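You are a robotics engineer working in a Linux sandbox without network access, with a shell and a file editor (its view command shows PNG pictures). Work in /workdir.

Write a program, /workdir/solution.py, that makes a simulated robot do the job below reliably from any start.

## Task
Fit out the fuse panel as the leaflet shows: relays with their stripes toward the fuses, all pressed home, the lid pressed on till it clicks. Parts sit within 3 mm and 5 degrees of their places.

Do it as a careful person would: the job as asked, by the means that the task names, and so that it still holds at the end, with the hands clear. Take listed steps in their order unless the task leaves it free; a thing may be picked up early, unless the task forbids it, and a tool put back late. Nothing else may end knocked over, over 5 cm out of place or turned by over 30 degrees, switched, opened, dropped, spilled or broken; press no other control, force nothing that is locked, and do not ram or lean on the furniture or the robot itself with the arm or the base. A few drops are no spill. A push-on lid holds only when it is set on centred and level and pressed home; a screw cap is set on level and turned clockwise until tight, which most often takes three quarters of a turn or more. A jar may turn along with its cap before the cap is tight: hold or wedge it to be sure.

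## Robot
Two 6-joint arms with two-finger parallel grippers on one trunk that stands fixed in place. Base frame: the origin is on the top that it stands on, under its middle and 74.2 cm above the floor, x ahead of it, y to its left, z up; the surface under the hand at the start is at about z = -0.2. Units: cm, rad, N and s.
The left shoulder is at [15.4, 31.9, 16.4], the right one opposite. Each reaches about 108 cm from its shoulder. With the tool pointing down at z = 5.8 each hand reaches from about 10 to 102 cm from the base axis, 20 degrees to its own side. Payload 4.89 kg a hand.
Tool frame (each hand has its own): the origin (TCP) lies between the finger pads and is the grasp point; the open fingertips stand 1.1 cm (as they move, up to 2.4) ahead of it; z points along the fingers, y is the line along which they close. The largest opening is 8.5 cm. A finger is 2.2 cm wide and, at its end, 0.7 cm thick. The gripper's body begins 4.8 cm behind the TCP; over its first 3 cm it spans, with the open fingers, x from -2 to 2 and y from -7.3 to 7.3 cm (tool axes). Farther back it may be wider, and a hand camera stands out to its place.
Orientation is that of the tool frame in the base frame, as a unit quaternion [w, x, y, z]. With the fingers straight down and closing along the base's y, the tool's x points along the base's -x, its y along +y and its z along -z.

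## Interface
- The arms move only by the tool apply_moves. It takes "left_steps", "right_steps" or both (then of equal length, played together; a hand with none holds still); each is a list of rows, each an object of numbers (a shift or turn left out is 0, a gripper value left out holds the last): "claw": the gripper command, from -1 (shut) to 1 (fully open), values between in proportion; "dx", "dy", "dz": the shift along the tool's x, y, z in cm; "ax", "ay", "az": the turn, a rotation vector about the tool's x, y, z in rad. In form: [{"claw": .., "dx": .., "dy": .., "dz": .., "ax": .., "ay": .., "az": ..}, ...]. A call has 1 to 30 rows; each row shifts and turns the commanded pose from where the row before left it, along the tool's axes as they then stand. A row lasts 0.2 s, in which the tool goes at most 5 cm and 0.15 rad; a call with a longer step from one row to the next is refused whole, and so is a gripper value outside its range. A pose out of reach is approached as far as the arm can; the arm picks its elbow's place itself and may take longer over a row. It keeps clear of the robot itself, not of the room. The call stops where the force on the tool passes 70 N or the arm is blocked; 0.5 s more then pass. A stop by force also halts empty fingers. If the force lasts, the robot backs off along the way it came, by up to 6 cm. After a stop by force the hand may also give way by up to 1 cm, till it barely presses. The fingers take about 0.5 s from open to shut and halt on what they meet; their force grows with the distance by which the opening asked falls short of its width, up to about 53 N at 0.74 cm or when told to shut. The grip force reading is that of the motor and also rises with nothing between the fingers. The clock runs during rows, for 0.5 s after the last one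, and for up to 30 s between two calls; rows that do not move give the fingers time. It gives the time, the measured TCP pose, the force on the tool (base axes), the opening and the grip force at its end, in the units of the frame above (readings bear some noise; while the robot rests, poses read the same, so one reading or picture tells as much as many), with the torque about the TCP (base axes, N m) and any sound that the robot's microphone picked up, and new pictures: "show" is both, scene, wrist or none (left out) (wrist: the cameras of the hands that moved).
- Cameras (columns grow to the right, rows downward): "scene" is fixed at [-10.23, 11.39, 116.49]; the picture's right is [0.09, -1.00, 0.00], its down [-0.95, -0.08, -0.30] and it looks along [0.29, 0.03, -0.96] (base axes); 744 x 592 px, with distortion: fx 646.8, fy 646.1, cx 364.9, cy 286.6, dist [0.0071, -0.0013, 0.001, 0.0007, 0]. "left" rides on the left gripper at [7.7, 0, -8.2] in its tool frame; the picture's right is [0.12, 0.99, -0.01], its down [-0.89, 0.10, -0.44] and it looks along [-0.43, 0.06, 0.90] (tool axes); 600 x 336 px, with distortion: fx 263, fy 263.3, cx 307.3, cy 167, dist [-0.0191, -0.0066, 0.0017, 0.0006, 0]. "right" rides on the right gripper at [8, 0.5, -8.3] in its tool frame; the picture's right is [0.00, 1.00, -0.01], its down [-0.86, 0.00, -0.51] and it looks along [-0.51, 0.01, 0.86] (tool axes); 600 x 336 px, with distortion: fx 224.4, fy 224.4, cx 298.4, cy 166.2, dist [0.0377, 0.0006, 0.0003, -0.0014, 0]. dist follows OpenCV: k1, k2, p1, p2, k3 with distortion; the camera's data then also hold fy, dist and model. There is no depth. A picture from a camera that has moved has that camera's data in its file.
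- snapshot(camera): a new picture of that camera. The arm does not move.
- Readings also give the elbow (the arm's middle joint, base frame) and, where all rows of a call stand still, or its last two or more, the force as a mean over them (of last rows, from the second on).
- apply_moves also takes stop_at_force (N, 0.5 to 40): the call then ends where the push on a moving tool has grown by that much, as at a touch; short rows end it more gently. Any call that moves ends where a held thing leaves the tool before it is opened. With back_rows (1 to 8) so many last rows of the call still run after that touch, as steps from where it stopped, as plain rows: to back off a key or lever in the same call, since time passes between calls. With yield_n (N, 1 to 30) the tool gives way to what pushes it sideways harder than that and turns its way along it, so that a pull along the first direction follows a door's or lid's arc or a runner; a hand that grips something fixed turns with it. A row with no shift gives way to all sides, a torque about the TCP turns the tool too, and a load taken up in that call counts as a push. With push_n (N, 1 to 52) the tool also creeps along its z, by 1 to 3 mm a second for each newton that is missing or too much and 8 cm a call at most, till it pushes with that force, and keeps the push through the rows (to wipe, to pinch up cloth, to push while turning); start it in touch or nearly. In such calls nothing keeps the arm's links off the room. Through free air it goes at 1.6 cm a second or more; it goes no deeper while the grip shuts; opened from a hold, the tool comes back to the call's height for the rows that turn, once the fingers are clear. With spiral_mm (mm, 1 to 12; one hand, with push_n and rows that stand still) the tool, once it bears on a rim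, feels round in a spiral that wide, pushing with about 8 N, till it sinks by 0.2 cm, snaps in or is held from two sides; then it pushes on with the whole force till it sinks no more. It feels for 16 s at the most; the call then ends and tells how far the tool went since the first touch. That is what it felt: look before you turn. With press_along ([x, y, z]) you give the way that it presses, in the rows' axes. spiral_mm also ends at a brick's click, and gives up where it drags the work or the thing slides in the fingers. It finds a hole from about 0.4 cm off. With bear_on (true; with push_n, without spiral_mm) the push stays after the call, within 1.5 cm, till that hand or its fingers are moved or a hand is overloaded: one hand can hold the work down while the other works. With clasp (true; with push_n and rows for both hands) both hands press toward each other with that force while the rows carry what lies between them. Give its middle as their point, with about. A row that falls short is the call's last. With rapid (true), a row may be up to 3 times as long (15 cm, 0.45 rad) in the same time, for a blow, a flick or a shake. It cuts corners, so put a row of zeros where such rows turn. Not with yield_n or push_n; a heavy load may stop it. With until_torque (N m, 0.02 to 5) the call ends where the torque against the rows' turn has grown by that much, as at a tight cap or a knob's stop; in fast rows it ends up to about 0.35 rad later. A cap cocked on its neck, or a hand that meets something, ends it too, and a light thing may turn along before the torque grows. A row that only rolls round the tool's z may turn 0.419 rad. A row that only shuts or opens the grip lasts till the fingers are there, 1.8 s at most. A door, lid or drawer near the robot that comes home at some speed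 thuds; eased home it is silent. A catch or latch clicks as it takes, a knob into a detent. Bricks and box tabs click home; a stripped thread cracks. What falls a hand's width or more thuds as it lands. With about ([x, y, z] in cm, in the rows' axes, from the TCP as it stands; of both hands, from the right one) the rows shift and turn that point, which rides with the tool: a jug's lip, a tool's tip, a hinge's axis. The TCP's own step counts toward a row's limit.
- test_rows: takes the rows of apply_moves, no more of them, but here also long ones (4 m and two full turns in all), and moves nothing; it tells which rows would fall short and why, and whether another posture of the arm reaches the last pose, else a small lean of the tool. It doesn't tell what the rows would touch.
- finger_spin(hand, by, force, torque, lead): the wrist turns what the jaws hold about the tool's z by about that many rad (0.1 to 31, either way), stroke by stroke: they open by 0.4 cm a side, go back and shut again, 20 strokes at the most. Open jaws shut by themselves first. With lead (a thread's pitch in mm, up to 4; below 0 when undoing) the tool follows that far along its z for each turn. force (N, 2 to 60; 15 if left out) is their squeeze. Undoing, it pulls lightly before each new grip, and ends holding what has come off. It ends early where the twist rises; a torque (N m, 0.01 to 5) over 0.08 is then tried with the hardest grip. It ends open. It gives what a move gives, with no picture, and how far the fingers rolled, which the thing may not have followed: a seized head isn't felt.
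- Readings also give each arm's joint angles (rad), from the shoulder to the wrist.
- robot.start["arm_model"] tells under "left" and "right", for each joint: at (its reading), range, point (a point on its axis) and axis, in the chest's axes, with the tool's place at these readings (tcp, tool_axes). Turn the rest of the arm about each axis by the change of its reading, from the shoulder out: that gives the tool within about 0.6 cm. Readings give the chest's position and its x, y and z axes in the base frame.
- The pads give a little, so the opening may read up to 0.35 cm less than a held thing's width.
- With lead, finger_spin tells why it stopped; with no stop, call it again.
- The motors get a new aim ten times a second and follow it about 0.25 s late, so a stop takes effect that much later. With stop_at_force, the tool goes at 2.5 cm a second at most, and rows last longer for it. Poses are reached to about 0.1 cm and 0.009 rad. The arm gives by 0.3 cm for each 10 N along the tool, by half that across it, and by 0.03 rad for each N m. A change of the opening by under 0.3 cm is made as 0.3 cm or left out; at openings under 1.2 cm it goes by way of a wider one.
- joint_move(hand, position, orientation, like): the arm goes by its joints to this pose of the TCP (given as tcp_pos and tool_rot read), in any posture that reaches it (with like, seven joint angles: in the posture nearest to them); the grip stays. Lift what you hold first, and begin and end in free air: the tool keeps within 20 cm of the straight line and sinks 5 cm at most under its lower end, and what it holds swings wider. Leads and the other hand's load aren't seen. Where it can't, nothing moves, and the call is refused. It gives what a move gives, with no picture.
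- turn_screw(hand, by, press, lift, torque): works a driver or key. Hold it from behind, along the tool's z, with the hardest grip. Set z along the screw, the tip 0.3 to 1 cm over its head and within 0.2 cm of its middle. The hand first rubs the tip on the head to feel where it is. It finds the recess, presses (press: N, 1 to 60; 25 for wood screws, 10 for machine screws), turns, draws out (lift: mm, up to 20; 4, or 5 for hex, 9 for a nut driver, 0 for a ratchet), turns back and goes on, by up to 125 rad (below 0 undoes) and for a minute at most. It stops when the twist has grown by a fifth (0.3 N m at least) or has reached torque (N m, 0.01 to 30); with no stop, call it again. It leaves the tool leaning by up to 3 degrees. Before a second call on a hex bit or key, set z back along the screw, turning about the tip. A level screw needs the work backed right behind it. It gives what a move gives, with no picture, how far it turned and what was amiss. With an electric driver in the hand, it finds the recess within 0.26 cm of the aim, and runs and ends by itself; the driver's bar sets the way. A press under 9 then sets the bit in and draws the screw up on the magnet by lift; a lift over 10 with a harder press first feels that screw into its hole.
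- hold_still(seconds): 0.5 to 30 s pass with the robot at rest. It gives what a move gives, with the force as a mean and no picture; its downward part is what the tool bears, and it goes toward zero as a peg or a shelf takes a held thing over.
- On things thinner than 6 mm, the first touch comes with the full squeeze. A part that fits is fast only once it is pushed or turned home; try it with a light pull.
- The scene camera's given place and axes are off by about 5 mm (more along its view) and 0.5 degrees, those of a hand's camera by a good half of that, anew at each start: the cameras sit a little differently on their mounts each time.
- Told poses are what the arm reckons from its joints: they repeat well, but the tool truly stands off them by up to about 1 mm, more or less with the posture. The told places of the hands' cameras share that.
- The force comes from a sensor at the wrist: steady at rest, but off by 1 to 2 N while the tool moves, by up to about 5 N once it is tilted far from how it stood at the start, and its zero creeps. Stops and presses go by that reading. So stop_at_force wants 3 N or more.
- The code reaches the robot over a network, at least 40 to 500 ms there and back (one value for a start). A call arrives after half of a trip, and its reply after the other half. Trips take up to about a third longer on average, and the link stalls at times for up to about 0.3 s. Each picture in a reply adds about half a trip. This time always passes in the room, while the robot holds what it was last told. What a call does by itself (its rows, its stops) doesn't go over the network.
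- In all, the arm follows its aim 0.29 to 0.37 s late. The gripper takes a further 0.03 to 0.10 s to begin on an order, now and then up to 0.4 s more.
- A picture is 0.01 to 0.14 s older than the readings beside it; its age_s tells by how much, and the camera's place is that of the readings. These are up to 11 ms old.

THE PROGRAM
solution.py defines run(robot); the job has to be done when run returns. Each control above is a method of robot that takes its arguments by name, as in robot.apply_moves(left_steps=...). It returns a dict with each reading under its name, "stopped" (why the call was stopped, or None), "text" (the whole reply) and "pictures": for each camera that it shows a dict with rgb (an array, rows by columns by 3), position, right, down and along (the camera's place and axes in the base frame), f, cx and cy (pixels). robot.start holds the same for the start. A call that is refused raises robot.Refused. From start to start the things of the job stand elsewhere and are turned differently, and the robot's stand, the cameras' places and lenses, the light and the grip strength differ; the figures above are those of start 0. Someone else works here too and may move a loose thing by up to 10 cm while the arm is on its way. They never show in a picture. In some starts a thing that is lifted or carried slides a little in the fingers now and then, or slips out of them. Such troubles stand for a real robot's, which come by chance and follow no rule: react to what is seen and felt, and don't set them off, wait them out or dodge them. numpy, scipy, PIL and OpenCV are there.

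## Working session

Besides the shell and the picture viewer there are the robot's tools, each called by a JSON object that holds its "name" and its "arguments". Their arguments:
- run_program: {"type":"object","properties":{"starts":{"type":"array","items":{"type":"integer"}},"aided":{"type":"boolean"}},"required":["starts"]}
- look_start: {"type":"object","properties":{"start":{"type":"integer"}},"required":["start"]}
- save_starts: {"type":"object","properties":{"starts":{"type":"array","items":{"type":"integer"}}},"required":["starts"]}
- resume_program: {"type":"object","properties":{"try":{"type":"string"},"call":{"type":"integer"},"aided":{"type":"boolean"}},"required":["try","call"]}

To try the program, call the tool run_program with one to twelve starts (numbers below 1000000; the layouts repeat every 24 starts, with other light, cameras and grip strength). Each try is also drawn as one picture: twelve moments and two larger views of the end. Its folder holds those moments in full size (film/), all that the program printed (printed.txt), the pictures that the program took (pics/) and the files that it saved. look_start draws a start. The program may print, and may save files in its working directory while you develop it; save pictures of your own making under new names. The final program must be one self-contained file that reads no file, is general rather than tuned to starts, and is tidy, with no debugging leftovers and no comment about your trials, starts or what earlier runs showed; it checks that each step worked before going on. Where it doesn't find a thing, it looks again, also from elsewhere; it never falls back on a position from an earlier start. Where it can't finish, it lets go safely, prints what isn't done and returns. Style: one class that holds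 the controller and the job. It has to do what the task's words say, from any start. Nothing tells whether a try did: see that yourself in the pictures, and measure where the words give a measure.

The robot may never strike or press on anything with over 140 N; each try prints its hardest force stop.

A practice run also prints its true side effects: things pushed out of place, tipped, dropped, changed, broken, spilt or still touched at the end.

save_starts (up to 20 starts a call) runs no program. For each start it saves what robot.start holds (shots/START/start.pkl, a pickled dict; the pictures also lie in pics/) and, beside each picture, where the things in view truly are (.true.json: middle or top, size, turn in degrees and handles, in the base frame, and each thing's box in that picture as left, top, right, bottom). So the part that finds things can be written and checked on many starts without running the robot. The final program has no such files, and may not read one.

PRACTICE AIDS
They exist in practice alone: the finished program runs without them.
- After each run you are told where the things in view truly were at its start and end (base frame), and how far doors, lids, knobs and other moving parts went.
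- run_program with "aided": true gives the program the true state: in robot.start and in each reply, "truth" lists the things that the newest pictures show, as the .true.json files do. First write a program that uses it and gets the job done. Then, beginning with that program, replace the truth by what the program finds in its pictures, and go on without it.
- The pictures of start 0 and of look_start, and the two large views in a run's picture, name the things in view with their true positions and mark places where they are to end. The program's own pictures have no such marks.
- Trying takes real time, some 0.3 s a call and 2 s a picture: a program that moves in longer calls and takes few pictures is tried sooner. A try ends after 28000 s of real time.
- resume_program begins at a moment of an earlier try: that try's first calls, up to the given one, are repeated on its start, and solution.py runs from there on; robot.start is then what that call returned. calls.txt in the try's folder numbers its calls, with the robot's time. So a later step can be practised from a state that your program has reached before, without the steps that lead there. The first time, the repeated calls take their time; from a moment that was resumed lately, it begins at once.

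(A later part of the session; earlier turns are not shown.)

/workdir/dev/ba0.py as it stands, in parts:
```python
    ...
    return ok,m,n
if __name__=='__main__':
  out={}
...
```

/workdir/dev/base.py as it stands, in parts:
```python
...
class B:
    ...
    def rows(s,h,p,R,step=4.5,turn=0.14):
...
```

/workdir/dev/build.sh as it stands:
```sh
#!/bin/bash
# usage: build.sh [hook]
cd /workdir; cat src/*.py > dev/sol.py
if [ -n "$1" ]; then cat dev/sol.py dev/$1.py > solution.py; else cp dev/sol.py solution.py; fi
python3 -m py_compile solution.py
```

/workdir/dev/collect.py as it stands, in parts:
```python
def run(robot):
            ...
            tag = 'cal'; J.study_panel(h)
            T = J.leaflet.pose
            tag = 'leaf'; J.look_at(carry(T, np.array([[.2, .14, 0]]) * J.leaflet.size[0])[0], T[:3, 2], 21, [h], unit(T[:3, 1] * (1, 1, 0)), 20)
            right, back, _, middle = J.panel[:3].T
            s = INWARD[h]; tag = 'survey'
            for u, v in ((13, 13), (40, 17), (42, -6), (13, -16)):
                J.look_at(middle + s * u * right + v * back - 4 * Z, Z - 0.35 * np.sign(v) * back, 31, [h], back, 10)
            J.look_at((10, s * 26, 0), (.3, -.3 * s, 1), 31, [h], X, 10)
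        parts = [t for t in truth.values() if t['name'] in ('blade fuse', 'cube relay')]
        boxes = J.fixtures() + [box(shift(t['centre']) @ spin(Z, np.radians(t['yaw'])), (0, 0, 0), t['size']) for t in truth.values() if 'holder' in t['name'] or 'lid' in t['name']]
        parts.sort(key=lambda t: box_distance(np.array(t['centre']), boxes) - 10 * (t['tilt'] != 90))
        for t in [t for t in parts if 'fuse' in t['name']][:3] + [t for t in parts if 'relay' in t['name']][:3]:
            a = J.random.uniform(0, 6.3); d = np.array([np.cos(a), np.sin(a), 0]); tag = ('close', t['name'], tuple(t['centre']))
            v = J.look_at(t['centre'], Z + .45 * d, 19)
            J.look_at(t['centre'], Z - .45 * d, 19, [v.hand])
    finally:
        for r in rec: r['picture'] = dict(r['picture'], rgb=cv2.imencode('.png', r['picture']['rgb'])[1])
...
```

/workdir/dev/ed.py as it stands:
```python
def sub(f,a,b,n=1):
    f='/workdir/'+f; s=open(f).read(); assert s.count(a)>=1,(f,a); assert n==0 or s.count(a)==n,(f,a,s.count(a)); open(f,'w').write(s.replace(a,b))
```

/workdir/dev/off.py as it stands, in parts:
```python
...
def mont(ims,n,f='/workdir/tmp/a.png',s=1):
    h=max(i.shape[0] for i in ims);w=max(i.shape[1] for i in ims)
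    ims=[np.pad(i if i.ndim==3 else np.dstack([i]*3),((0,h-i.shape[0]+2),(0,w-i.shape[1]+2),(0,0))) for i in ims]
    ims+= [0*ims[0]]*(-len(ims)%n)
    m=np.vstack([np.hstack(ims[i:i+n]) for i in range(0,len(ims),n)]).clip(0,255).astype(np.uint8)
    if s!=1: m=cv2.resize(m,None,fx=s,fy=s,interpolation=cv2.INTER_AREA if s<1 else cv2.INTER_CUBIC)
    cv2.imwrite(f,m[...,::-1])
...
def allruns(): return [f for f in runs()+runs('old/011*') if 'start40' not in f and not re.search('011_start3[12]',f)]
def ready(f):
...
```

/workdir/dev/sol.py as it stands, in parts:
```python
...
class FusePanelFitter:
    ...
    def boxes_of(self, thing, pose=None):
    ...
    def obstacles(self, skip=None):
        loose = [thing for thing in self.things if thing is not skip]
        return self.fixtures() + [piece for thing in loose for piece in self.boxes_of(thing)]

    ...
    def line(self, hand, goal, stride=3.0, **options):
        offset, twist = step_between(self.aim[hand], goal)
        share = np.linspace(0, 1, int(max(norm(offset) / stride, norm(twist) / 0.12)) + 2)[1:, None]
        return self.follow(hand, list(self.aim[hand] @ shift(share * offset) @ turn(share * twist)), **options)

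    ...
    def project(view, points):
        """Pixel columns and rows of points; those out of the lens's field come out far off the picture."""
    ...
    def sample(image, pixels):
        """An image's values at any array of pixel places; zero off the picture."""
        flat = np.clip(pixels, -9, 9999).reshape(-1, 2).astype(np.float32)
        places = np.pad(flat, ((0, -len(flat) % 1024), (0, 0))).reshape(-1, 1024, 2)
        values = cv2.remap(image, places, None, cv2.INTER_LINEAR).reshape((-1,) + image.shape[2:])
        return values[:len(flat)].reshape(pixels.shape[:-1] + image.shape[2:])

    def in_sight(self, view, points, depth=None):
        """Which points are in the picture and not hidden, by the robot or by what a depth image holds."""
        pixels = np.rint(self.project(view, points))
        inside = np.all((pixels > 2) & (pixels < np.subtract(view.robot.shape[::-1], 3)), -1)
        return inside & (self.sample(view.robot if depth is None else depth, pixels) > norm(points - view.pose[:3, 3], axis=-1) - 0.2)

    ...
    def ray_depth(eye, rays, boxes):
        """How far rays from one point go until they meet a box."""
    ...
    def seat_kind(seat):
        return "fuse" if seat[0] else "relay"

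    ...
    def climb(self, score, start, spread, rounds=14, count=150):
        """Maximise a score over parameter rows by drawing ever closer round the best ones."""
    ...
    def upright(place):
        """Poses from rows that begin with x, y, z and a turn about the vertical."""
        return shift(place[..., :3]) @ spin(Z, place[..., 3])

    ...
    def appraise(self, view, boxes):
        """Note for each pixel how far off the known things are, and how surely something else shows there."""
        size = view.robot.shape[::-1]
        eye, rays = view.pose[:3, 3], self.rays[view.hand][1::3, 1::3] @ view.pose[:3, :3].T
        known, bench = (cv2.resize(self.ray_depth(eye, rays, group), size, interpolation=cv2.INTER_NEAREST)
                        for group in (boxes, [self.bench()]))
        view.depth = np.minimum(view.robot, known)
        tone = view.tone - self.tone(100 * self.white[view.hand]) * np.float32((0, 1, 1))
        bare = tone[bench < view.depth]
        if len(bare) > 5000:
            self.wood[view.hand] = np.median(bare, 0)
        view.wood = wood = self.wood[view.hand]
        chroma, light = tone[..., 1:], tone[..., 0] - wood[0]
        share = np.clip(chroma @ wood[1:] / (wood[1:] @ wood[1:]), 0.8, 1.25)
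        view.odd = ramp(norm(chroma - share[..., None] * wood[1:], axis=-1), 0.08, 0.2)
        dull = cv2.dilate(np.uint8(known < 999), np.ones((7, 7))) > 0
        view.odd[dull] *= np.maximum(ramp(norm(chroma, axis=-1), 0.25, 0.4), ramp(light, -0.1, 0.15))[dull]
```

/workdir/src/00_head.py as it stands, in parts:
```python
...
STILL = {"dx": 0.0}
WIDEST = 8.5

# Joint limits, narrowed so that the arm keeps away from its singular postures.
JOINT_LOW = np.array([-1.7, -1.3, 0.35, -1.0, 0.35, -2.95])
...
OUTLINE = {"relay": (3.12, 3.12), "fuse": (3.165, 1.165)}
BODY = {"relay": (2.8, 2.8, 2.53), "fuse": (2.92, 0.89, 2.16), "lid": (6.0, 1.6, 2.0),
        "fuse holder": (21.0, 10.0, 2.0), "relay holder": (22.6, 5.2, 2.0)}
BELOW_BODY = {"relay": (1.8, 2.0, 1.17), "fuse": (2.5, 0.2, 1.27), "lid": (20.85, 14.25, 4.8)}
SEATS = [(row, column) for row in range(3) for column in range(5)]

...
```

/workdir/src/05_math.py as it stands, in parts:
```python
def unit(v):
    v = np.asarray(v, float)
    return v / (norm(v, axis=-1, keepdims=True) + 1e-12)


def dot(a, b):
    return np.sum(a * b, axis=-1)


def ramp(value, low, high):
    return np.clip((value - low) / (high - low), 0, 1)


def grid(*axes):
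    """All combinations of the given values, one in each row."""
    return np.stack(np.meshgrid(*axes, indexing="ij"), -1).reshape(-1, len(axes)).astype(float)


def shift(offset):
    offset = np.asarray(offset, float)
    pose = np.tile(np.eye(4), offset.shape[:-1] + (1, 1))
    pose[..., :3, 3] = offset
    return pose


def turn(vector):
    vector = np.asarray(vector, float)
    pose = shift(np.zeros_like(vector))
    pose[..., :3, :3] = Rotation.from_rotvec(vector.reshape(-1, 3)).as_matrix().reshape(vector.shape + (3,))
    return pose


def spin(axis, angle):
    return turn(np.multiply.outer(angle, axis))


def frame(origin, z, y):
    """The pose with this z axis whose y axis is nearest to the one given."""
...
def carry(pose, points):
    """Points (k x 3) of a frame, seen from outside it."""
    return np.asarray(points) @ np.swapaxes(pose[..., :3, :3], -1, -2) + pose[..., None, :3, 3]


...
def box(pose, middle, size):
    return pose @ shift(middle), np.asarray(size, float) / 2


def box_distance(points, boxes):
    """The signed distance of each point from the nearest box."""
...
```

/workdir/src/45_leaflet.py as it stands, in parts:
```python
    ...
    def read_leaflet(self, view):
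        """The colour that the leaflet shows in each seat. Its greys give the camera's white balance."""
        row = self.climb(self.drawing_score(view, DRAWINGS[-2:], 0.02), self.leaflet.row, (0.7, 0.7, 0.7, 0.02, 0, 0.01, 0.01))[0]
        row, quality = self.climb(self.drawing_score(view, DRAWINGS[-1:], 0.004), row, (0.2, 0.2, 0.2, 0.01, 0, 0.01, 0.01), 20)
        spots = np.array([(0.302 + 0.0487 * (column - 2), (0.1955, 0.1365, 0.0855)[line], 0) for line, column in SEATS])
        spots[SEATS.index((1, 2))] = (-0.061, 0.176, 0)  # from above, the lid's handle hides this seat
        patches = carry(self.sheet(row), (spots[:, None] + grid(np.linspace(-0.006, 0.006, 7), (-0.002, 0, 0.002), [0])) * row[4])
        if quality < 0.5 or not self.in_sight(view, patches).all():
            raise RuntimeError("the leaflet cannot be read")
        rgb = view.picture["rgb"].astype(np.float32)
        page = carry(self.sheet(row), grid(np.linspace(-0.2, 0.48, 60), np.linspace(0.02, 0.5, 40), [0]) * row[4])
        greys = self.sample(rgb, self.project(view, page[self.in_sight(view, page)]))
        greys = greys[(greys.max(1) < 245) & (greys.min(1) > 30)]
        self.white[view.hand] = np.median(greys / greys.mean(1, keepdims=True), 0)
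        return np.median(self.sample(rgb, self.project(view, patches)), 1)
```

View /workdir/tmp/a.png

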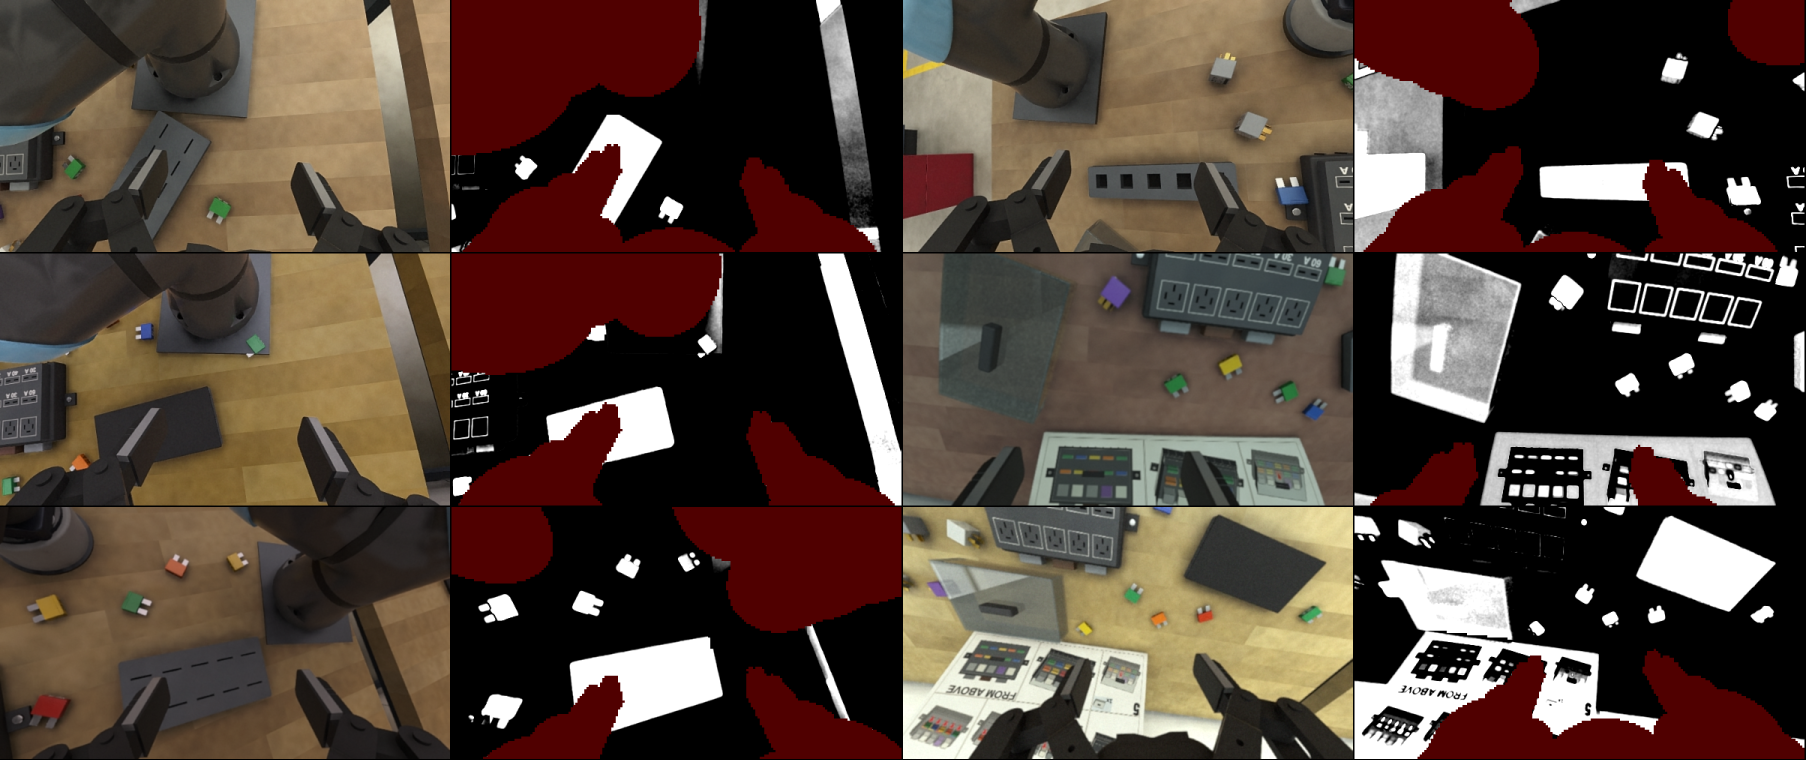

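```bash
cd /workdir; cat > src/50_things.py <<'E'

    # ------------------------------------------------------------------ fitting shapes to pictures

    def balanced(self, view):
        """A picture's tones with the camera's colour cast taken out."""
        return view.tone - self.tone(100 * self.white[view.hand]) * np.float32((0, 1, 1))

    def appraise(self, view, boxes):
        """Note for each pixel how far off the known things are, and how surely something else shows there."""
        eye, rays = view.pose[:3, 3], self.rays[view.hand][1::3, 1::3] @ view.pose[:3, :3].T
        known, bench = (cv2.resize(self.ray_depth(eye, rays, group), view.robot.shape[::-1], interpolation=cv2.INTER_NEAREST)
                        for group in (boxes, [self.bench()]))
        view.depth = np.minimum(view.robot, known + 0.3)
        tone = self.balanced(view)
        bare = tone[bench < view.depth]
        if len(bare) > 5000:
            self.wood[view.hand] = np.median(bare, 0)
        wood = self.wood[view.hand]
        chroma, light = tone[..., 1:], tone[..., 0] - wood[0]
        share = np.clip(chroma @ wood[1:] / (wood[1:] @ wood[1:]), 0.8, 1.25)
        odd = ramp(norm(chroma - share[..., None] * wood[1:], axis=-1), 0.07, 0.17)
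        dull = cv2.dilate(np.uint8(known < 999), np.ones((7, 7))) > 0
        odd[dull] *= np.maximum(ramp(norm(chroma, axis=-1), 0.25, 0.4), ramp(light, -0.1, 0.15))[dull]
        view.layers = np.dstack([tone, odd])

    def across(self, view, points, along, offsets):
        """A view's layers at some pixels to either side of edges, and how long the edges look there."""
        pixels = self.project(view, points)
        stretch = self.project(view, points + 0.1 * along) - pixels
        normal = unit(stretch)[..., ::-1] * (1, -1)
        values = self.sample(view.layers, pixels + np.multiply.outer(offsets, normal))
        return values, norm(stretch, axis=-1) * self.in_sight(view, points, view.depth)

    def box_score(self, views, size, colour=None):
        """A score for poses of a box: how well its edges and its colour show in the views."""
        edges = [(axis, a * np.roll(axis, 1), b * np.roll(axis, 2), share)
                 for axis in (X, Y, Z) for a, b, share in product((-1, 1), (-1, 1), (-0.38, -0.13, 0.13, 0.38))]
        points = np.array([share * axis + (a + b) / 2 for axis, a, b, share in edges]) * size
        faces = np.array([[a, b] for _, a, b, _ in edges])

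        def score(poses):
            total, weight = 1.2, 4.0
            world = carry(poses, points)
            along = np.cross(faces[:, 0], faces[:, 1]) @ np.swapaxes(poses[:, :3, :3], 1, 2)
            for view in views:
                facing = dot(unit(carry(inv(poses), [view.pose[:3, 3]]) - points)[:, :, None], faces) > 0
                rim = facing[..., 0] != facing[..., 1]
                values, length = self.across(view, world, np.where(facing[..., :1], along, -along), (-1.2, -3.5, 1.2, 3.5))
                member = values[..., 3]
                if colour is not None:
                    leeway = 0.12 + 0.55 * norm(colour[1:])
                    member = member * ramp(norm((values[..., :3] - colour) / (0.9, leeway, leeway), axis=-1), 1.4, 0.8)
                contrast = np.tanh(4 * norm(values[0, ..., :3] - values[2, ..., :3], axis=-1))
                outline = 0.4 * contrast + 0.3 * (member[:2] - member[2:]).sum(0)
                total = total + np.sum(length * (rim * outline + 0.25 * facing.all(-1) * contrast), 1)
                weight = weight + np.sum(length * rim, 1)
            return total / weight
        return score

    def fit_box(self, score, pose, spread, normal=None):
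        """Improve a box's pose, freely or sliding on the plane with this normal; spread is in cm and rad."""
        basis = np.eye(4) if normal is None else frame(0 * Z, normal @ pose[:3, :3], (0.5, 0.6, 0.7))

        def poses(rows):
            return pose @ basis @ shift(rows[..., :3]) @ turn(rows[..., 3:]) @ basis.T

        free = np.repeat(spread, 3) * (1 if normal is None else (1, 1, 0, 0, 0, 1))
        row, quality = self.climb(lambda rows: score(poses(rows)), np.zeros(6), free, 16 if normal is None else 9, 72)
        return poses(row), quality

    def pin_score(self, views, kind, pose):
        """How well the edges of a part's pins show in the views."""
        width, (start, length) = PIN_WIDTH[kind], (BODY[kind][2], BELOW_BODY[kind][2])
        marks = []
        for x, y, flat in PINS[kind]:
            marks += [((x, y, start + share * length) + side * width * flat, Z) for side in (-0.5, 0.5) for share in (0.3, 0.55, 0.8)]
            marks += [((x, y, start + length) + side * width * flat, flat) for side in (-0.2, 0.2)]
        points, along = np.swapaxes(marks, 0, 1)
        points, along = carry(pose, points * self.scale), along @ pose[:3, :3].T
        if points[:, 2].min() < self.table - 0.4:
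            return 0
        total, weight = 1.0, 3.0
        for view in views:
            rays = points - view.pose[:3, 3]
            values, length = self.across(view, points, along, (-1.7, 1.7))
            length *= self.ray_depth(view.pose[:3, 3], unit(rays), self.boxes_of(Item(kind=kind, pose=pose))[:1]) > norm(rays, axis=1)
            total += length @ np.tanh(4 * norm(values[0, :, :3] - values[1, :, :3], axis=1))
            weight += length.sum()
        return total / weight

    # ------------------------------------------------------------------ finding loose things

    def nearest_views(self, views, point, count):
        seeing = [view for view in views if self.in_sight(view, point, view.depth)]
        return sorted(seeing, key=lambda view: norm(view.pose[:3, 3] - point))[:count]

    def colour_at(self, views, point):
        """The tone of what lies at a point, its hue and saturation, and how light it is beside the bench."""
        patch = point + grid(*[(-0.4, -0.2, 0, 0.2, 0.4)] * 2, [0])
        around = point * (1, 1, 0) + grid(*[np.linspace(-9, 9, 16)] * 2, [self.table])
        readings = []
        for view in views:
            pixels = self.project(view, patch)
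            tone = np.median(self.sample(view.layers, pixels)[:, :3], 0)
            hue, saturation = self.hue(view.hand, np.median(self.sample(view.picture["rgb"], pixels), 0))
            bench = self.sample(view.layers, self.project(view, around))
            bench = bench[(bench[:, 3] < 0.3) & self.in_sight(view, around, view.depth), 0]
            readings.append([*tone, np.cos(hue), np.sin(hue), saturation, tone[0] - np.median([*bench, self.wood[view.hand][0]])])
        *tone, cos, sin, saturation, light = np.median(readings, 0)
        return Item(tone=np.array(tone), hue=np.arctan2(sin, cos), saturation=saturation, light=light)

    @staticmethod
    def colour_gap(a, b):
        """How unlike two colours are; about 1 between red and orange, and between grey and white."""
        vivid = [ramp(colour.saturation, 0.2, 0.3) for colour in (a, b)]
        hue = abs((a.hue - b.hue + np.pi) % (2 * np.pi) - np.pi) / 0.3
        return 4 * abs(vivid[0] - vivid[1]) + min(vivid) * hue + (1 - max(vivid)) * abs(a.light - b.light) / 0.4

    def chart(self, views, cells):
        """For points over the bench, how surely an unknown thing is there."""
        total, weight = 0, 1e-6
        for view in views:
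            trust = self.in_sight(view, cells, view.depth) / np.sum((cells - view.pose[:3, 3]) ** 2, -1)
            total, weight = total + trust * self.sample(view.layers[..., 3], self.project(view, cells)), weight + trust
        return np.float32(total / weight)

    def bench_cells(self):
        pose, half = self.bench()
        u, v = (np.arange(-reach, reach, CELL) for reach in half[:2])
        return carry(pose, grid(u, v, half[2:])).reshape(len(u), len(v), 3)

    def find_large(self, kind, views):
        """The lid or a holder, if the views show it."""
        size = np.multiply(BELOW_BODY.get(kind, BODY[kind]), self.scale)
        cells = self.bench_cells() + size * Z
        chart = self.chart(views, cells)
        offsets = grid(*[np.arange(-40, 41) * CELL] * 2, [0]).reshape(81, 81, 3)
        guesses = []
        for angle in np.arange(0, np.pi, 0.1):
            beyond = box_distance(offsets, [box(spin(Z, angle), 0 * Z, size)])
            inside, ring = beyond < 0, (beyond > 0) & (beyond < 2)
            match = cv2.filter2D(chart, -1, inside / inside.sum() - 0.5 * ring / ring.sum(), borderType=cv2.BORDER_CONSTANT)
            guesses.append((match.max(), angle, cells.reshape(-1, 3)[match.argmax()]))
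        match, angle, top = max(guesses, key=lambda guess: guess[0])
        if match < 0.6:
            return None
        pose = frame(top - size * Z / 2, -Z, (self.panel @ spin(Z, angle))[:3, 1])
        score = self.box_score(self.nearest_views(views, top, 6), size)
        pose, quality = self.fit_box(score, self.fit_box(score, pose, (0.6, 0.05), Z)[0], (0.15, 0.015), Z)
        return Item(kind=kind, pose=shift((BODY[kind][2] * self.scale * (kind == "lid") + size[2] / 2) * Z) @ pose, quality=quality, match=match)

    def fit_part(self, views, point):
        """The fuse or relay that shows at a point, or None."""
        views = self.nearest_views(views, point, 4)
        if not views:
            return None
        colour = self.colour_at(views, point)
        kind = self.seat_kind(min(SEATS, key=lambda seat: self.colour_gap(colour, self.plan[seat])))
        size = np.multiply(BODY[kind], self.scale)
        score = self.box_score(views, size, colour.tone)
        lying = self.upright(grid(*np.add.outer(point[:2], (-0.6, -0.2, 0.2, 0.6)), [self.table + size[1] / 2], np.arange(0, np.pi, 0.2))) @ spin(X, np.pi / 2)
        pose, quality = self.fit_box(score, lying[score(lying).argmax()], (0.25, 0.12), Z)
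        if quality < 0.85 and len(views) > 1:
            rests = np.array([np.eye(4), spin(Y, np.pi / 2), spin(X, np.pi / 2)])[:3 if kind == "fuse" else 1]
            places = self.upright(grid(*np.add.outer(point, (-0.5, 0, 0.5)), np.arange(0, np.pi, 0.3)))
            places = np.vstack([places, shift(1.5 * Z) @ places])
            starts = [pose] + [places[score(places @ rest).argmax()] @ rest for rest in rests]
            aslant, better = max((self.fit_box(score, start, (0.25, 0.15)) for start in starts), key=lambda fit: fit[1])
            if better > quality + 0.06 and aslant[2, 3] > pose[2, 3] + 0.1:
                pose, quality = aslant, better
        turns = [option for option in CUBE_TURNS if np.allclose(np.abs(option[:3, :3]) @ size, size, atol=0.4)]
        options = [(pose @ option, quality) for option in turns]
        pins = [self.pin_score(views, kind, option @ shift(-size * Z / 2)) for option, _ in options]
        pose = options[int(np.argmax(pins))][0]
        colour = self.colour_at(views, pose[:3, 3] + 0.9 * Z / np.max(2 * np.abs(pose[2, :3]) / size))
        other = max(p for p, o in zip(pins, options) if o[0][:3, 2] @ pose[:3, 2] < 0.9)
        return Item(kind=kind, pose=pose @ shift(-size * Z / 2), colour=colour, quality=quality, pins=(max(pins), other))

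    def middle(self, thing):
        return self.boxes_of(thing)[0][0][:3, 3]

    def find_parts(self, views, centre, radius):
        """The fuses and relays that the views show within a radius, on the bench or on something."""
        cells = self.bench_cells()
        for pose, half in self.obstacles():
            if abs(pose[2, 2]) > 0.99 and half.max() > 4:
                covered = box_distance(cells, [(pose, half + 99 * Z)]) < 0
                cells[covered, 2] = np.maximum(cells[covered, 2], pose[2, 3] + half[2])
        cells += 0.8 * Z
        chart = self.chart(views, cells)
        peaks = cv2.GaussianBlur(chart, (0, 0), 0.7 / CELL) - 0.7 * cv2.GaussianBlur(chart, (0, 0), 3 / CELL)
        found = (peaks == cv2.dilate(peaks, np.ones((5, 5)))) & (peaks > 0.3) & (norm((cells - centre)[..., :2], axis=-1) < radius)
        parts = []
        for point, peak in zip(cells[found][np.argsort(-peaks[found])][:30], -np.sort(-peaks[found])):
            if box_distance(point, [piece for part in parts for piece in self.boxes_of(part)]) > 0.3:
                part = self.fit_part(views, point)
                if part is not None and part.quality > 0.3:
                    part.peak = peak
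                    parts.append(part)
        return parts
E
python3 - <<'E'
import sys; sys.path.insert(0,'dev')
from ed import sub
sub('src/00_head.py','SEATS = [','''PINS = {"relay": ((0, -0.85, Y), (-0.84, 0, Y), (0.84, 0, Y), (0, 0.85, X)), "fuse": ((-0.82, 0, X), (0.82, 0, X))}
PIN_WIDTH = {"relay": 0.63, "fuse": 0.82}
SEATS = [''')
sub('src/00_head.py','WIDEST = 8.5\n','WIDEST = 8.5\nCELL = 0.4\n')
sub('src/00_head.py','"lid": (6.0,','"lid": (5.0,')
open('src/05_math.py','a').write('''

CUBE_TURNS = turn(Rotation.create_group("O").as_rotvec())
''')
sub('src/45_leaflet.py','''        return np.median(self.sample(rgb, self.project(view, patches)), 1)
''','''        return np.median(self.sample(rgb, self.project(view, patches)), 1)
''')
E
dev/build.sh collect
cat > dev/t_find.py <<'E'
import sys; sys.path.insert(0,'dev')
from off import *
def setplan(J):
    c=J.pal['left']; h,s=J.hue('left',c); l=np.log(c.mean(1)+15); l=l-l[s<.2].mean()+.25
    J.plan={k:Item(hue=h[i],saturation=s[i],light=l[i]) for i,k in enumerate(SEATS)}
def err(J,p,T):
    L=(BODY[p.kind][2]+BELOW_BODY.get(p.kind,(0,0,0))[2])*J.scale; c=carry(p.pose,[(0,0,L/2)])[0]
    T=[t for t in T if (t['name']==p.kind or t['name'].split()[-1]==p.kind)]
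    if not T: return None,99,0
    t=min(T,key=lambda t:norm(c-t['centre']))
    if p.kind in PINS:
        a=np.degrees(np.arctan2(p.pose[1,2],p.pose[0,2]))-t['yaw']-90*(p.kind=='fuse'); a=(a+180)%360-180
    else: a=(np.degrees(np.arctan2(p.pose[1,0],p.pose[0,0]))-t['yaw']+90)%180-90
    return t,norm(c-t['centre']),a
def draw(J,v,p,n=90):
    im=cv2.resize(v.picture['rgb'],None,fx=2,fy=2,interpolation=cv2.INTER_CUBIC)
    for k,(P,h) in enumerate(J.boxes_of(p)):
        c=grid(*[(-1,1)]*3); q=J.project(v,carry(P,c*h))*2+.5
        for i in range(8):
            for j in range(i):
                if np.abs(c[i]-c[j]).sum()==2 and (k==0 or c[i,2]+c[j,2]==2): cv2.line(im,tuple(np.int32(q[i]*8)),tuple(np.int32(q[j]*8)),((0,255,255),(255,0,255))[k],1,cv2.LINE_AA,3)
    return cv2.getRectSubPix(im,(2*n,2*n),tuple(J.project(v,J.middle(p))*2))
def desc(p): return '%s %s q%.2f pk%.2f pins %.2f/%.2f h%d s%.2f l%.2f'%(p.kind,p.pose[:3,3].round(1),p.quality,getattr(p,'peak',0),*p.pins,np.degrees(p.colour.hue),p.colour.saturation,p.colour.light)
if __name__=='__main__':
  ims=[];ALL=[]
  for f in allruns():
    if len(sys.argv)>1 and not any('start'+a in f for a in sys.argv[1:]): continue
    J=ready(f); setplan(J); T=J.data['truth']; V=views(J,'survey')+views(J,'cal'); t0=time.time(); out=[]
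    for kind in ('lid','fuse holder','relay holder'):
        for v in V: J.appraise(v,J.obstacles())
        p=J.find_large(kind,V)
        if p is None: out.append('NO '+kind); continue
        J.things.append(p); t,e,a=err(J,p,T); out.append('%.2f %.2f e%.2f a%.1f'%(p.match,p.quality,e,a) if t else '%.2f %.2f'%(p.match,p.quality))
    for v in V: J.appraise(v,J.obstacles())
    P=J.find_parts(V,J.panel[:3,3],99); E=[err(J,p,T) for p in P]
    print(J.name,' | '.join(out),len(P),'%.0fs'%(time.time()-t0))
    for p,(t,e,a) in zip(P,E):
        if e>.35 or abs(a)>8 and p.kind=='fuse':
            print('    ',len(ims)//2,desc(p),'e%.2f a%d'%(e,a),t['tilt'] if e<3 else 'FALSE'); vs=J.nearest_views(V,J.middle(p)+.5*Z,2) or V; ims+=[draw(J,v,p,40) for v in (vs*2)[:2]]
        else: ALL.append((p.kind=='fuse',e,abs(a),p.quality,p.peak,p.pins[0],p.pins[0]-p.pins[1]))
    for t in T:
        if t['name'] in('blade fuse','cube relay') and not any(x[0] is t and x[1]<2 for x in E): print('     MISSED',t['name'],t['centre'])
    pickle.dump(J.things+P,open(f.replace('rec.pkl','things.pkl'),'wb'))
  A=np.array(ALL)
  for k in (0,1): print(np.percentile(A[A[:,0]==k,1:],(0,5,50,95,100),0))
  if ims: mont(ims[:96],12)
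E
python3 dev/t_find.py 24 25 32 37 43 46
```

```text
012_start24 0.89 0.14 e2.25 a0.4 | 0.92 0.17 e2.67 a3.0 | 0.91 0.21 e2.24 a0.5 7 16s
     0 fuse [20.7 28.6  2.4] q0.45 pk0.83 pins 0.39/0.14 h16 s0.38 l-0.12 e2.06 a90 90
     1 fuse [19.7 41.4  1.3] q0.44 pk0.82 pins 0.29/0.23 h24 s0.36 l0.04 e1.42 a-88 90
     2 fuse [42.1  7.4  0.6] q0.36 pk0.81 pins 0.09/0.00 h35 s0.45 l0.01 e1.30 a-97 90
     3 fuse [52.5 30.9  2.3] q0.41 pk0.81 pins 0.45/0.31 h25 s0.26 l-0.13 e2.68 a-47 90
     4 relay [-3.4 -3.8  0. ] q0.33 pk0.70 pins 0.46/0.33 h15 s0.56 l-2.33 e21.93 a5 FALSE
     5 relay [42.4 42.5  3.8] q0.30 pk0.70 pins 0.41/0.31 h24 s0.40 l0.03 e44.12 a-80 FALSE
     6 relay [54.9  9.6  0. ] q1.09 pk0.60 pins 0.39/0.34 h0 s0.02 l0.22 e14.57 a-68 FALSE
     MISSED blade fuse [49.4, 29.4, 0.3]
     MISSED blade fuse [36.9, 51.4, 0.3]
     MISSED blade fuse [37.2, 24.2, 2.2]
     MISSED blade fuse [26.1, 20.8, 0.3]
     MISSED blade fuse [43.6, 16.3, 0.3]
     MISSED blade fuse [53.6, 42.6, 0.3]
     MISSED blade fuse [19.5, 27.6, 0.3]
     MISSED cube relay [8.8, -25.6, 1.2]
     MISSED cube relay [18.1, -7.9, 1.2]
     MISSED cube relay [45.4, -1.4, 1.2]
     MISSED cube relay [35.5, -7.9, 1.2]
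     MISSED cube relay [23.6, -34.3, 1.2]
     MISSED blade fuse [10.2, 24.3, 0.3]
012_start25 0.91 0.21 e2.82 a-0.2 | 0.91 0.14 | 0.89 0.17 9 17s
     7 fuse [43.2 29.   1.6] q0.41 pk0.82 pins 0.31/0.19 h8 s0.68 l-2.35 e1.58 a-92 90
     8 fuse [ 5.8 15.5  2. ] q0.38 pk0.81 pins 0.28/0.27 h20 s0.29 l0.01 e2.11 a91 90
     9 fuse [33.1 30.7  1.4] q0.41 pk0.81 pins 0.33/0.30 h15 s0.25 l-0.14 e1.59 a-83 90
     10 fuse [15.9  3.7  1.4] q0.33 pk0.79 pins 0.42/0.24 h24 s0.28 l0.02 e1.57 a-73 90
     11 fuse [ 7.2 -6.   2.7] q0.33 pk0.79 pins 0.31/0.22 h20 s0.32 l-0.23 e1.26 a178 90
     12 fuse [32.1  1.   0.2] q0.31 pk0.77 pins 0.33/0.33 h41 s0.61 l0.09 e0.55 a-89 90
     13 relay [-3.1 -3.1 -0.1] q0.32 pk0.70 pins 0.58/0.41 h-122 s0.04 l-0.06 e18.98 a8 FALSE
     14 relay [ 47.7 -47.1   1.1] q0.45 pk0.70 pins 0.33/0.25 h41 s0.05 l-0.16 e25.62 a74 FALSE
     15 relay [22.7 21.7  1.1] q0.34 pk0.65 pins 0.43/0.27 h-142 s0.16 l-0.10 e32.66 a179 FALSE
     MISSED blade fuse [39.4, 1.6, 0.2]
     MISSED blade fuse [5.6, 13.8, 0.2]
     MISSED blade fuse [35.5, 19.9, 0.2]
     MISSED blade fuse [6.7, 7.1, 0.2]
     MISSED blade fuse [16.2, -3.2, 0.2]
     MISSED cube relay [11.7, -15.0, 1.1]
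     MISSED cube relay [38.8, -21.3, 1.1]
     MISSED cube relay [20.9, -30.0, 1.1]
     MISSED cube relay [46.4, -2.5, 1.1]
     MISSED cube relay [45.9, -9.1, 1.1]
012_start32 0.86 0.10 e0.29 a-1.0 | 0.93 0.12 e1.03 a0.0 | 0.92 0.17 e1.85 a-2.8 10 17s
     16 fuse [ 40.7 -10.2  -1. ] q0.42 pk0.82 pins 0.42/0.00 h-128 s0.29 l-0.36 e2.31 a-85 90
     17 fuse [15.3  7.9  0. ] q0.40 pk0.80 pins 0.00/0.00 h29 s0.24 l-0.06 e0.92 a140 90
     18 fuse [39.8 21.3 -0.1] q0.40 pk0.80 pins 0.17/0.00 h32 s0.30 l-0.00 e1.67 a-87 90
     19 fuse [46.7  4.4  2.1] q0.36 pk0.79 pins 0.36/0.34 h32 s0.27 l-0.03 e2.19 a-93 90
     20 fuse [22.1 -3.7  0.7] q0.43 pk0.58 pins 0.60/0.21 h24 s0.74 l-0.08 e0.23 a-105 90
     21 relay [ 57.5 -20.8  -0.6] q0.63 pk0.49 pins 0.45/0.33 h0 s0.66 l-2.43 e15.59 a-108 FALSE
     22 relay [54.5 14.3 -0.6] q0.78 pk0.46 pins 0.54/0.45 h62 s0.01 l0.53 e39.20 a-109 FALSE
     23 relay [55.9  9.3  1. ] q0.85 pk0.45 pins 0.43/0.42 h169 s0.11 l0.01 e33.29 a-54 FALSE
     24 relay [ 47.5 -44.1   0.9] q0.47 pk0.34 pins 0.35/0.33 h41 s0.05 l-0.12 e16.18 a-99 FALSE
     25 relay [ 28.  -22.2   0.6] q1.94 pk0.32 pins 0.39/0.36 h-137 s0.09 l-0.21 e11.69 a177 FALSE
     MISSED blade fuse [46.0, 3.0, -0.3]
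     MISSED blade fuse [43.0, 14.9, -0.3]
     MISSED blade fuse [19.3, -8.5, -0.3]
     MISSED blade fuse [15.8, -19.4, -0.3]
     MISSED blade fuse [39.5, 2.9, -0.3]
     MISSED blade fuse [21.3, 1.0, -0.3]
     MISSED blade fuse [42.0, -10.1, -0.3]
     MISSED cube relay [35.6, -30.4, 0.7]
     MISSED cube relay [42.1, -22.9, 0.7]
     MISSED cube relay [42.1, -30.7, 0.7]
     MISSED cube relay [19.7, -49.4, 0.7]
     MISSED cube relay [20.2, -59.8, 0.7]
012_start37 0.70 0.14 e1.52 a0.0 | 0.90 0.13 e1.35 a-0.3 | 0.74 0.20 e1.11 a-3.6 14 14s
     26 fuse [58.1 32.2  2.5] q0.31 pk0.83 pins 0.22/0.09 h8 s0.64 l-2.52 e2.11 a73 90
     27 fuse [51.4 50.7  2.1] q0.42 pk0.82 pins 0.24/0.12 h17 s0.25 l-0.02 e1.74 a-89 90
     28 fuse [18.6 42.4  0.4] q0.37 pk0.82 pins 0.46/0.29 h57 s0.43 l0.28 e0.41 a-94 90
     29 fuse [49.8 11.8  2. ] q0.45 pk0.81 pins 0.28/0.10 h13 s0.29 l0.07 e2.11 a92 90
     30 fuse [12.8 30.  -0.1] q0.39 pk0.80 pins 0.51/0.00 h14 s0.32 l-0.22 e1.67 a16 90
     31 fuse [25.6 29.1  2.1] q0.39 pk0.78 pins 0.24/0.22 h7 s0.24 l0.06 e1.99 a-94 90
     32 fuse [30.5 17.3  0.4] q0.50 pk0.76 pins 0.65/0.33 h-139 s0.12 l-0.23 e1.11 a145 111
     33 relay [9.6 1.3 0.4] q0.43 pk0.68 pins 0.51/0.36 h7 s0.26 l-0.58 e2.24 a144 90
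     34 relay [55.   3.9  1.3] q1.16 pk0.49 pins 0.33/0.33 h27 s0.05 l-0.26 e11.68 a-165 FALSE
     35 relay [52.  -8.9  4.7] q0.51 pk0.47 pins 0.63/0.51 h-57 s0.58 l-2.62 e11.79 a152 FALSE
     36 relay [ 50.8 -19.3   1.3] q1.05 pk0.46 pins 0.33/0.33 h-153 s0.06 l-0.31 e20.50 a-177 FALSE
     37 relay [ 50.5 -21.9   1.3] q0.97 pk0.44 pins 0.33/0.33 h-157 s0.03 l-0.32 e22.97 a177 FALSE
     38 relay [ 44.1 -25.5   1.3] q0.47 pk0.38 pins 0.49/0.36 h-59 s0.09 l-0.07 e18.81 a77 FALSE
     39 relay [-1.7  0.4  1.3] q0.90 pk0.32 pins 0.37/0.37 h-131 s0.19 l-1.44 e11.51 a104 FALSE
     MISSED blade fuse [48.7, 11.2, 0.4]
     MISSED blade fuse [57.4, 32.5, 0.4]
     MISSED blade fuse [38.4, 48.9, 0.4]
     MISSED blade fuse [43.7, 28.1, 0.4]
     MISSED blade fuse [38.7, 20.5, 0.4]
     MISSED cube relay [11.0, 3.5, 1.3]
     MISSED cube relay [31.4, -38.0, 1.3]
     MISSED cube relay [45.2, -1.3, 1.3]
     MISSED cube relay [22.6, -13.8, 1.3]
     MISSED cube relay [40.4, 6.3, 1.3]
013_start43 0.89 0.19 e6.42 a2.3 | 0.90 0.13 e1.23 a-1.0 | 0.87 0.19 e1.87 a0.6 11 17s
     40 fuse [37.  20.7  1.4] q0.39 pk0.82 pins 0.34/0.30 h42 s0.58 l0.04 e1.87 a-78 90
     41 fuse [43.7 18.1  1.6] q0.39 pk0.81 pins 0.53/0.16 h44 s0.56 l0.02 e1.88 a-107 90
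     42 fuse [ 4.9 27.2  1.9] q0.58 pk0.80 pins 0.34/0.24 h40 s0.44 l0.01 e2.05 a83 90
     43 fuse [ 8.7 22.7  1.9] q0.42 pk0.80 pins 0.40/0.35 h43 s0.36 l-0.04 e2.17 a88 90
     44 fuse [49.4  9.6  2.3] q0.36 pk0.77 pins 0.29/0.22 h31 s0.33 l0.15 e2.65 a104 90
     45 relay [61.6 -8.   1.6] q0.74 pk0.67 pins 0.50/0.49 h172 s0.08 l0.01 e14.51 a18 FALSE
     46 fuse [15.  16.   1.1] q0.51 pk0.67 pins 0.29/0.13 h45 s0.43 l0.04 e1.45 a-95 90
     47 relay [60.3  2.1  1.3] q0.93 pk0.66 pins 0.53/0.48 h150 s0.25 l0.00 e11.33 a-179 FALSE
     48 relay [61.1 -2.5  1.2] q1.04 pk0.66 pins 0.59/0.45 h-71 s0.08 l-0.04 e11.67 a49 FALSE
     49 relay [59.   9.6  2.4] q0.91 pk0.65 pins 0.62/0.59 h157 s0.17 l-0.10 e12.04 a150 FALSE
     50 relay [ 56.6 -27.4   4. ] q0.41 pk0.65 pins 0.27/0.23 h43 s0.55 l-0.00 e27.74 a5 FALSE
     MISSED blade fuse [49.2, 11.1, 0.0]
     MISSED blade fuse [5.0, 26.9, 0.0]
     MISSED blade fuse [40.3, 7.8, 0.0]
     MISSED blade fuse [9.5, 22.4, 0.0]
     MISSED blade fuse [44.4, 31.4, 0.0]
     MISSED cube relay [17.9, -4.2, 0.8]
     MISSED cube relay [48.7, 0.8, 0.8]
     MISSED cube relay [15.4, -18.4, 0.8]
     MISSED cube relay [31.7, -17.1, 2.3]
     MISSED cube relay [21.7, -12.2, 0.8]
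     MISSED blade fuse [12.4, 29.6, 0.0]
     MISSED blade fuse [14.8, 48.8, 0.0]
013_start46 0.90 0.10 e0.90 a-1.4 | 0.88 0.18 | 0.96 0.16 e2.16 a-0.1 9 17s
     51 fuse [ 8.1 11.5 -0.3] q0.31 pk0.81 pins 0.27/0.23 h7 s0.45 l0.25 e0.57 a-98 90
     52 fuse [31.8 48.9  0.9] q0.46 pk0.80 pins 0.41/0.22 h32 s0.32 l-0.10 e1.69 a-87 90
     53 fuse [33.8 23.4  1.6] q0.37 pk0.79 pins 0.24/0.22 h27 s0.34 l-0.12 e2.21 a92 90
     54 fuse [ 6.7 30.8  1.4] q0.55 pk0.78 pins 0.37/0.37 h18 s0.16 l-0.22 e2.18 a89 90
     55 fuse [21.3 -0.7  0.1] q0.69 pk0.77 pins 0.43/0.33 h-143 s0.12 l-0.31 e2.32 a127 74
     56 relay [54.3  0.5  1.6] q0.75 pk0.62 pins 0.60/0.53 h-148 s0.08 l-0.25 e13.72 a32 FALSE
     57 relay [57.2 -1.1  1.6] q1.28 pk0.60 pins 0.46/0.36 h-121 s0.10 l-0.21 e14.12 a-177 FALSE
     58 relay [53.2 19.9  2.2] q0.52 pk0.56 pins 0.68/0.56 h7 s0.72 l-2.40 e13.71 a-113 FALSE
     59 relay [52.7 27.8 -0.6] q0.53 pk0.56 pins 0.44/0.33 h51 s0.05 l-0.01 e17.22 a52 FALSE
     MISSED blade fuse [39.6, 23.9, -0.4]
     MISSED blade fuse [26.5, 22.9, -0.4]
     MISSED blade fuse [8.4, 3.2, -0.4]
     MISSED blade fuse [33.0, 24.2, -0.4]
     MISSED blade fuse [42.3, 33.9, -0.4]
     MISSED blade fuse [-0.3, 30.6, -0.4]
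     MISSED blade fuse [22.9, -4.0, -0.3]
     MISSED cube relay [41.6, 14.7, 0.6]
     MISSED cube relay [41.5, -1.2, 0.6]
     MISSED cube relay [36.0, 8.4, 0.6]
     MISSED cube relay [7.0, -12.9, 0.6]
     MISSED cube relay [15.1, -8.7, 0.6]
     MISSED blade fuse [6.9, 30.1, -0.4]Traceback (most recent call last):
  File "/workdir/dev/t_find.py", line 45, in <module>
    for k in (0,1): print(np.percentile(A[A[:,0]==k,1:],(0,5,50,95,100),0))
                                          ~^^^^^
IndexError: too many indices for array: array is 1-dimensional, but 2 were indexed
```

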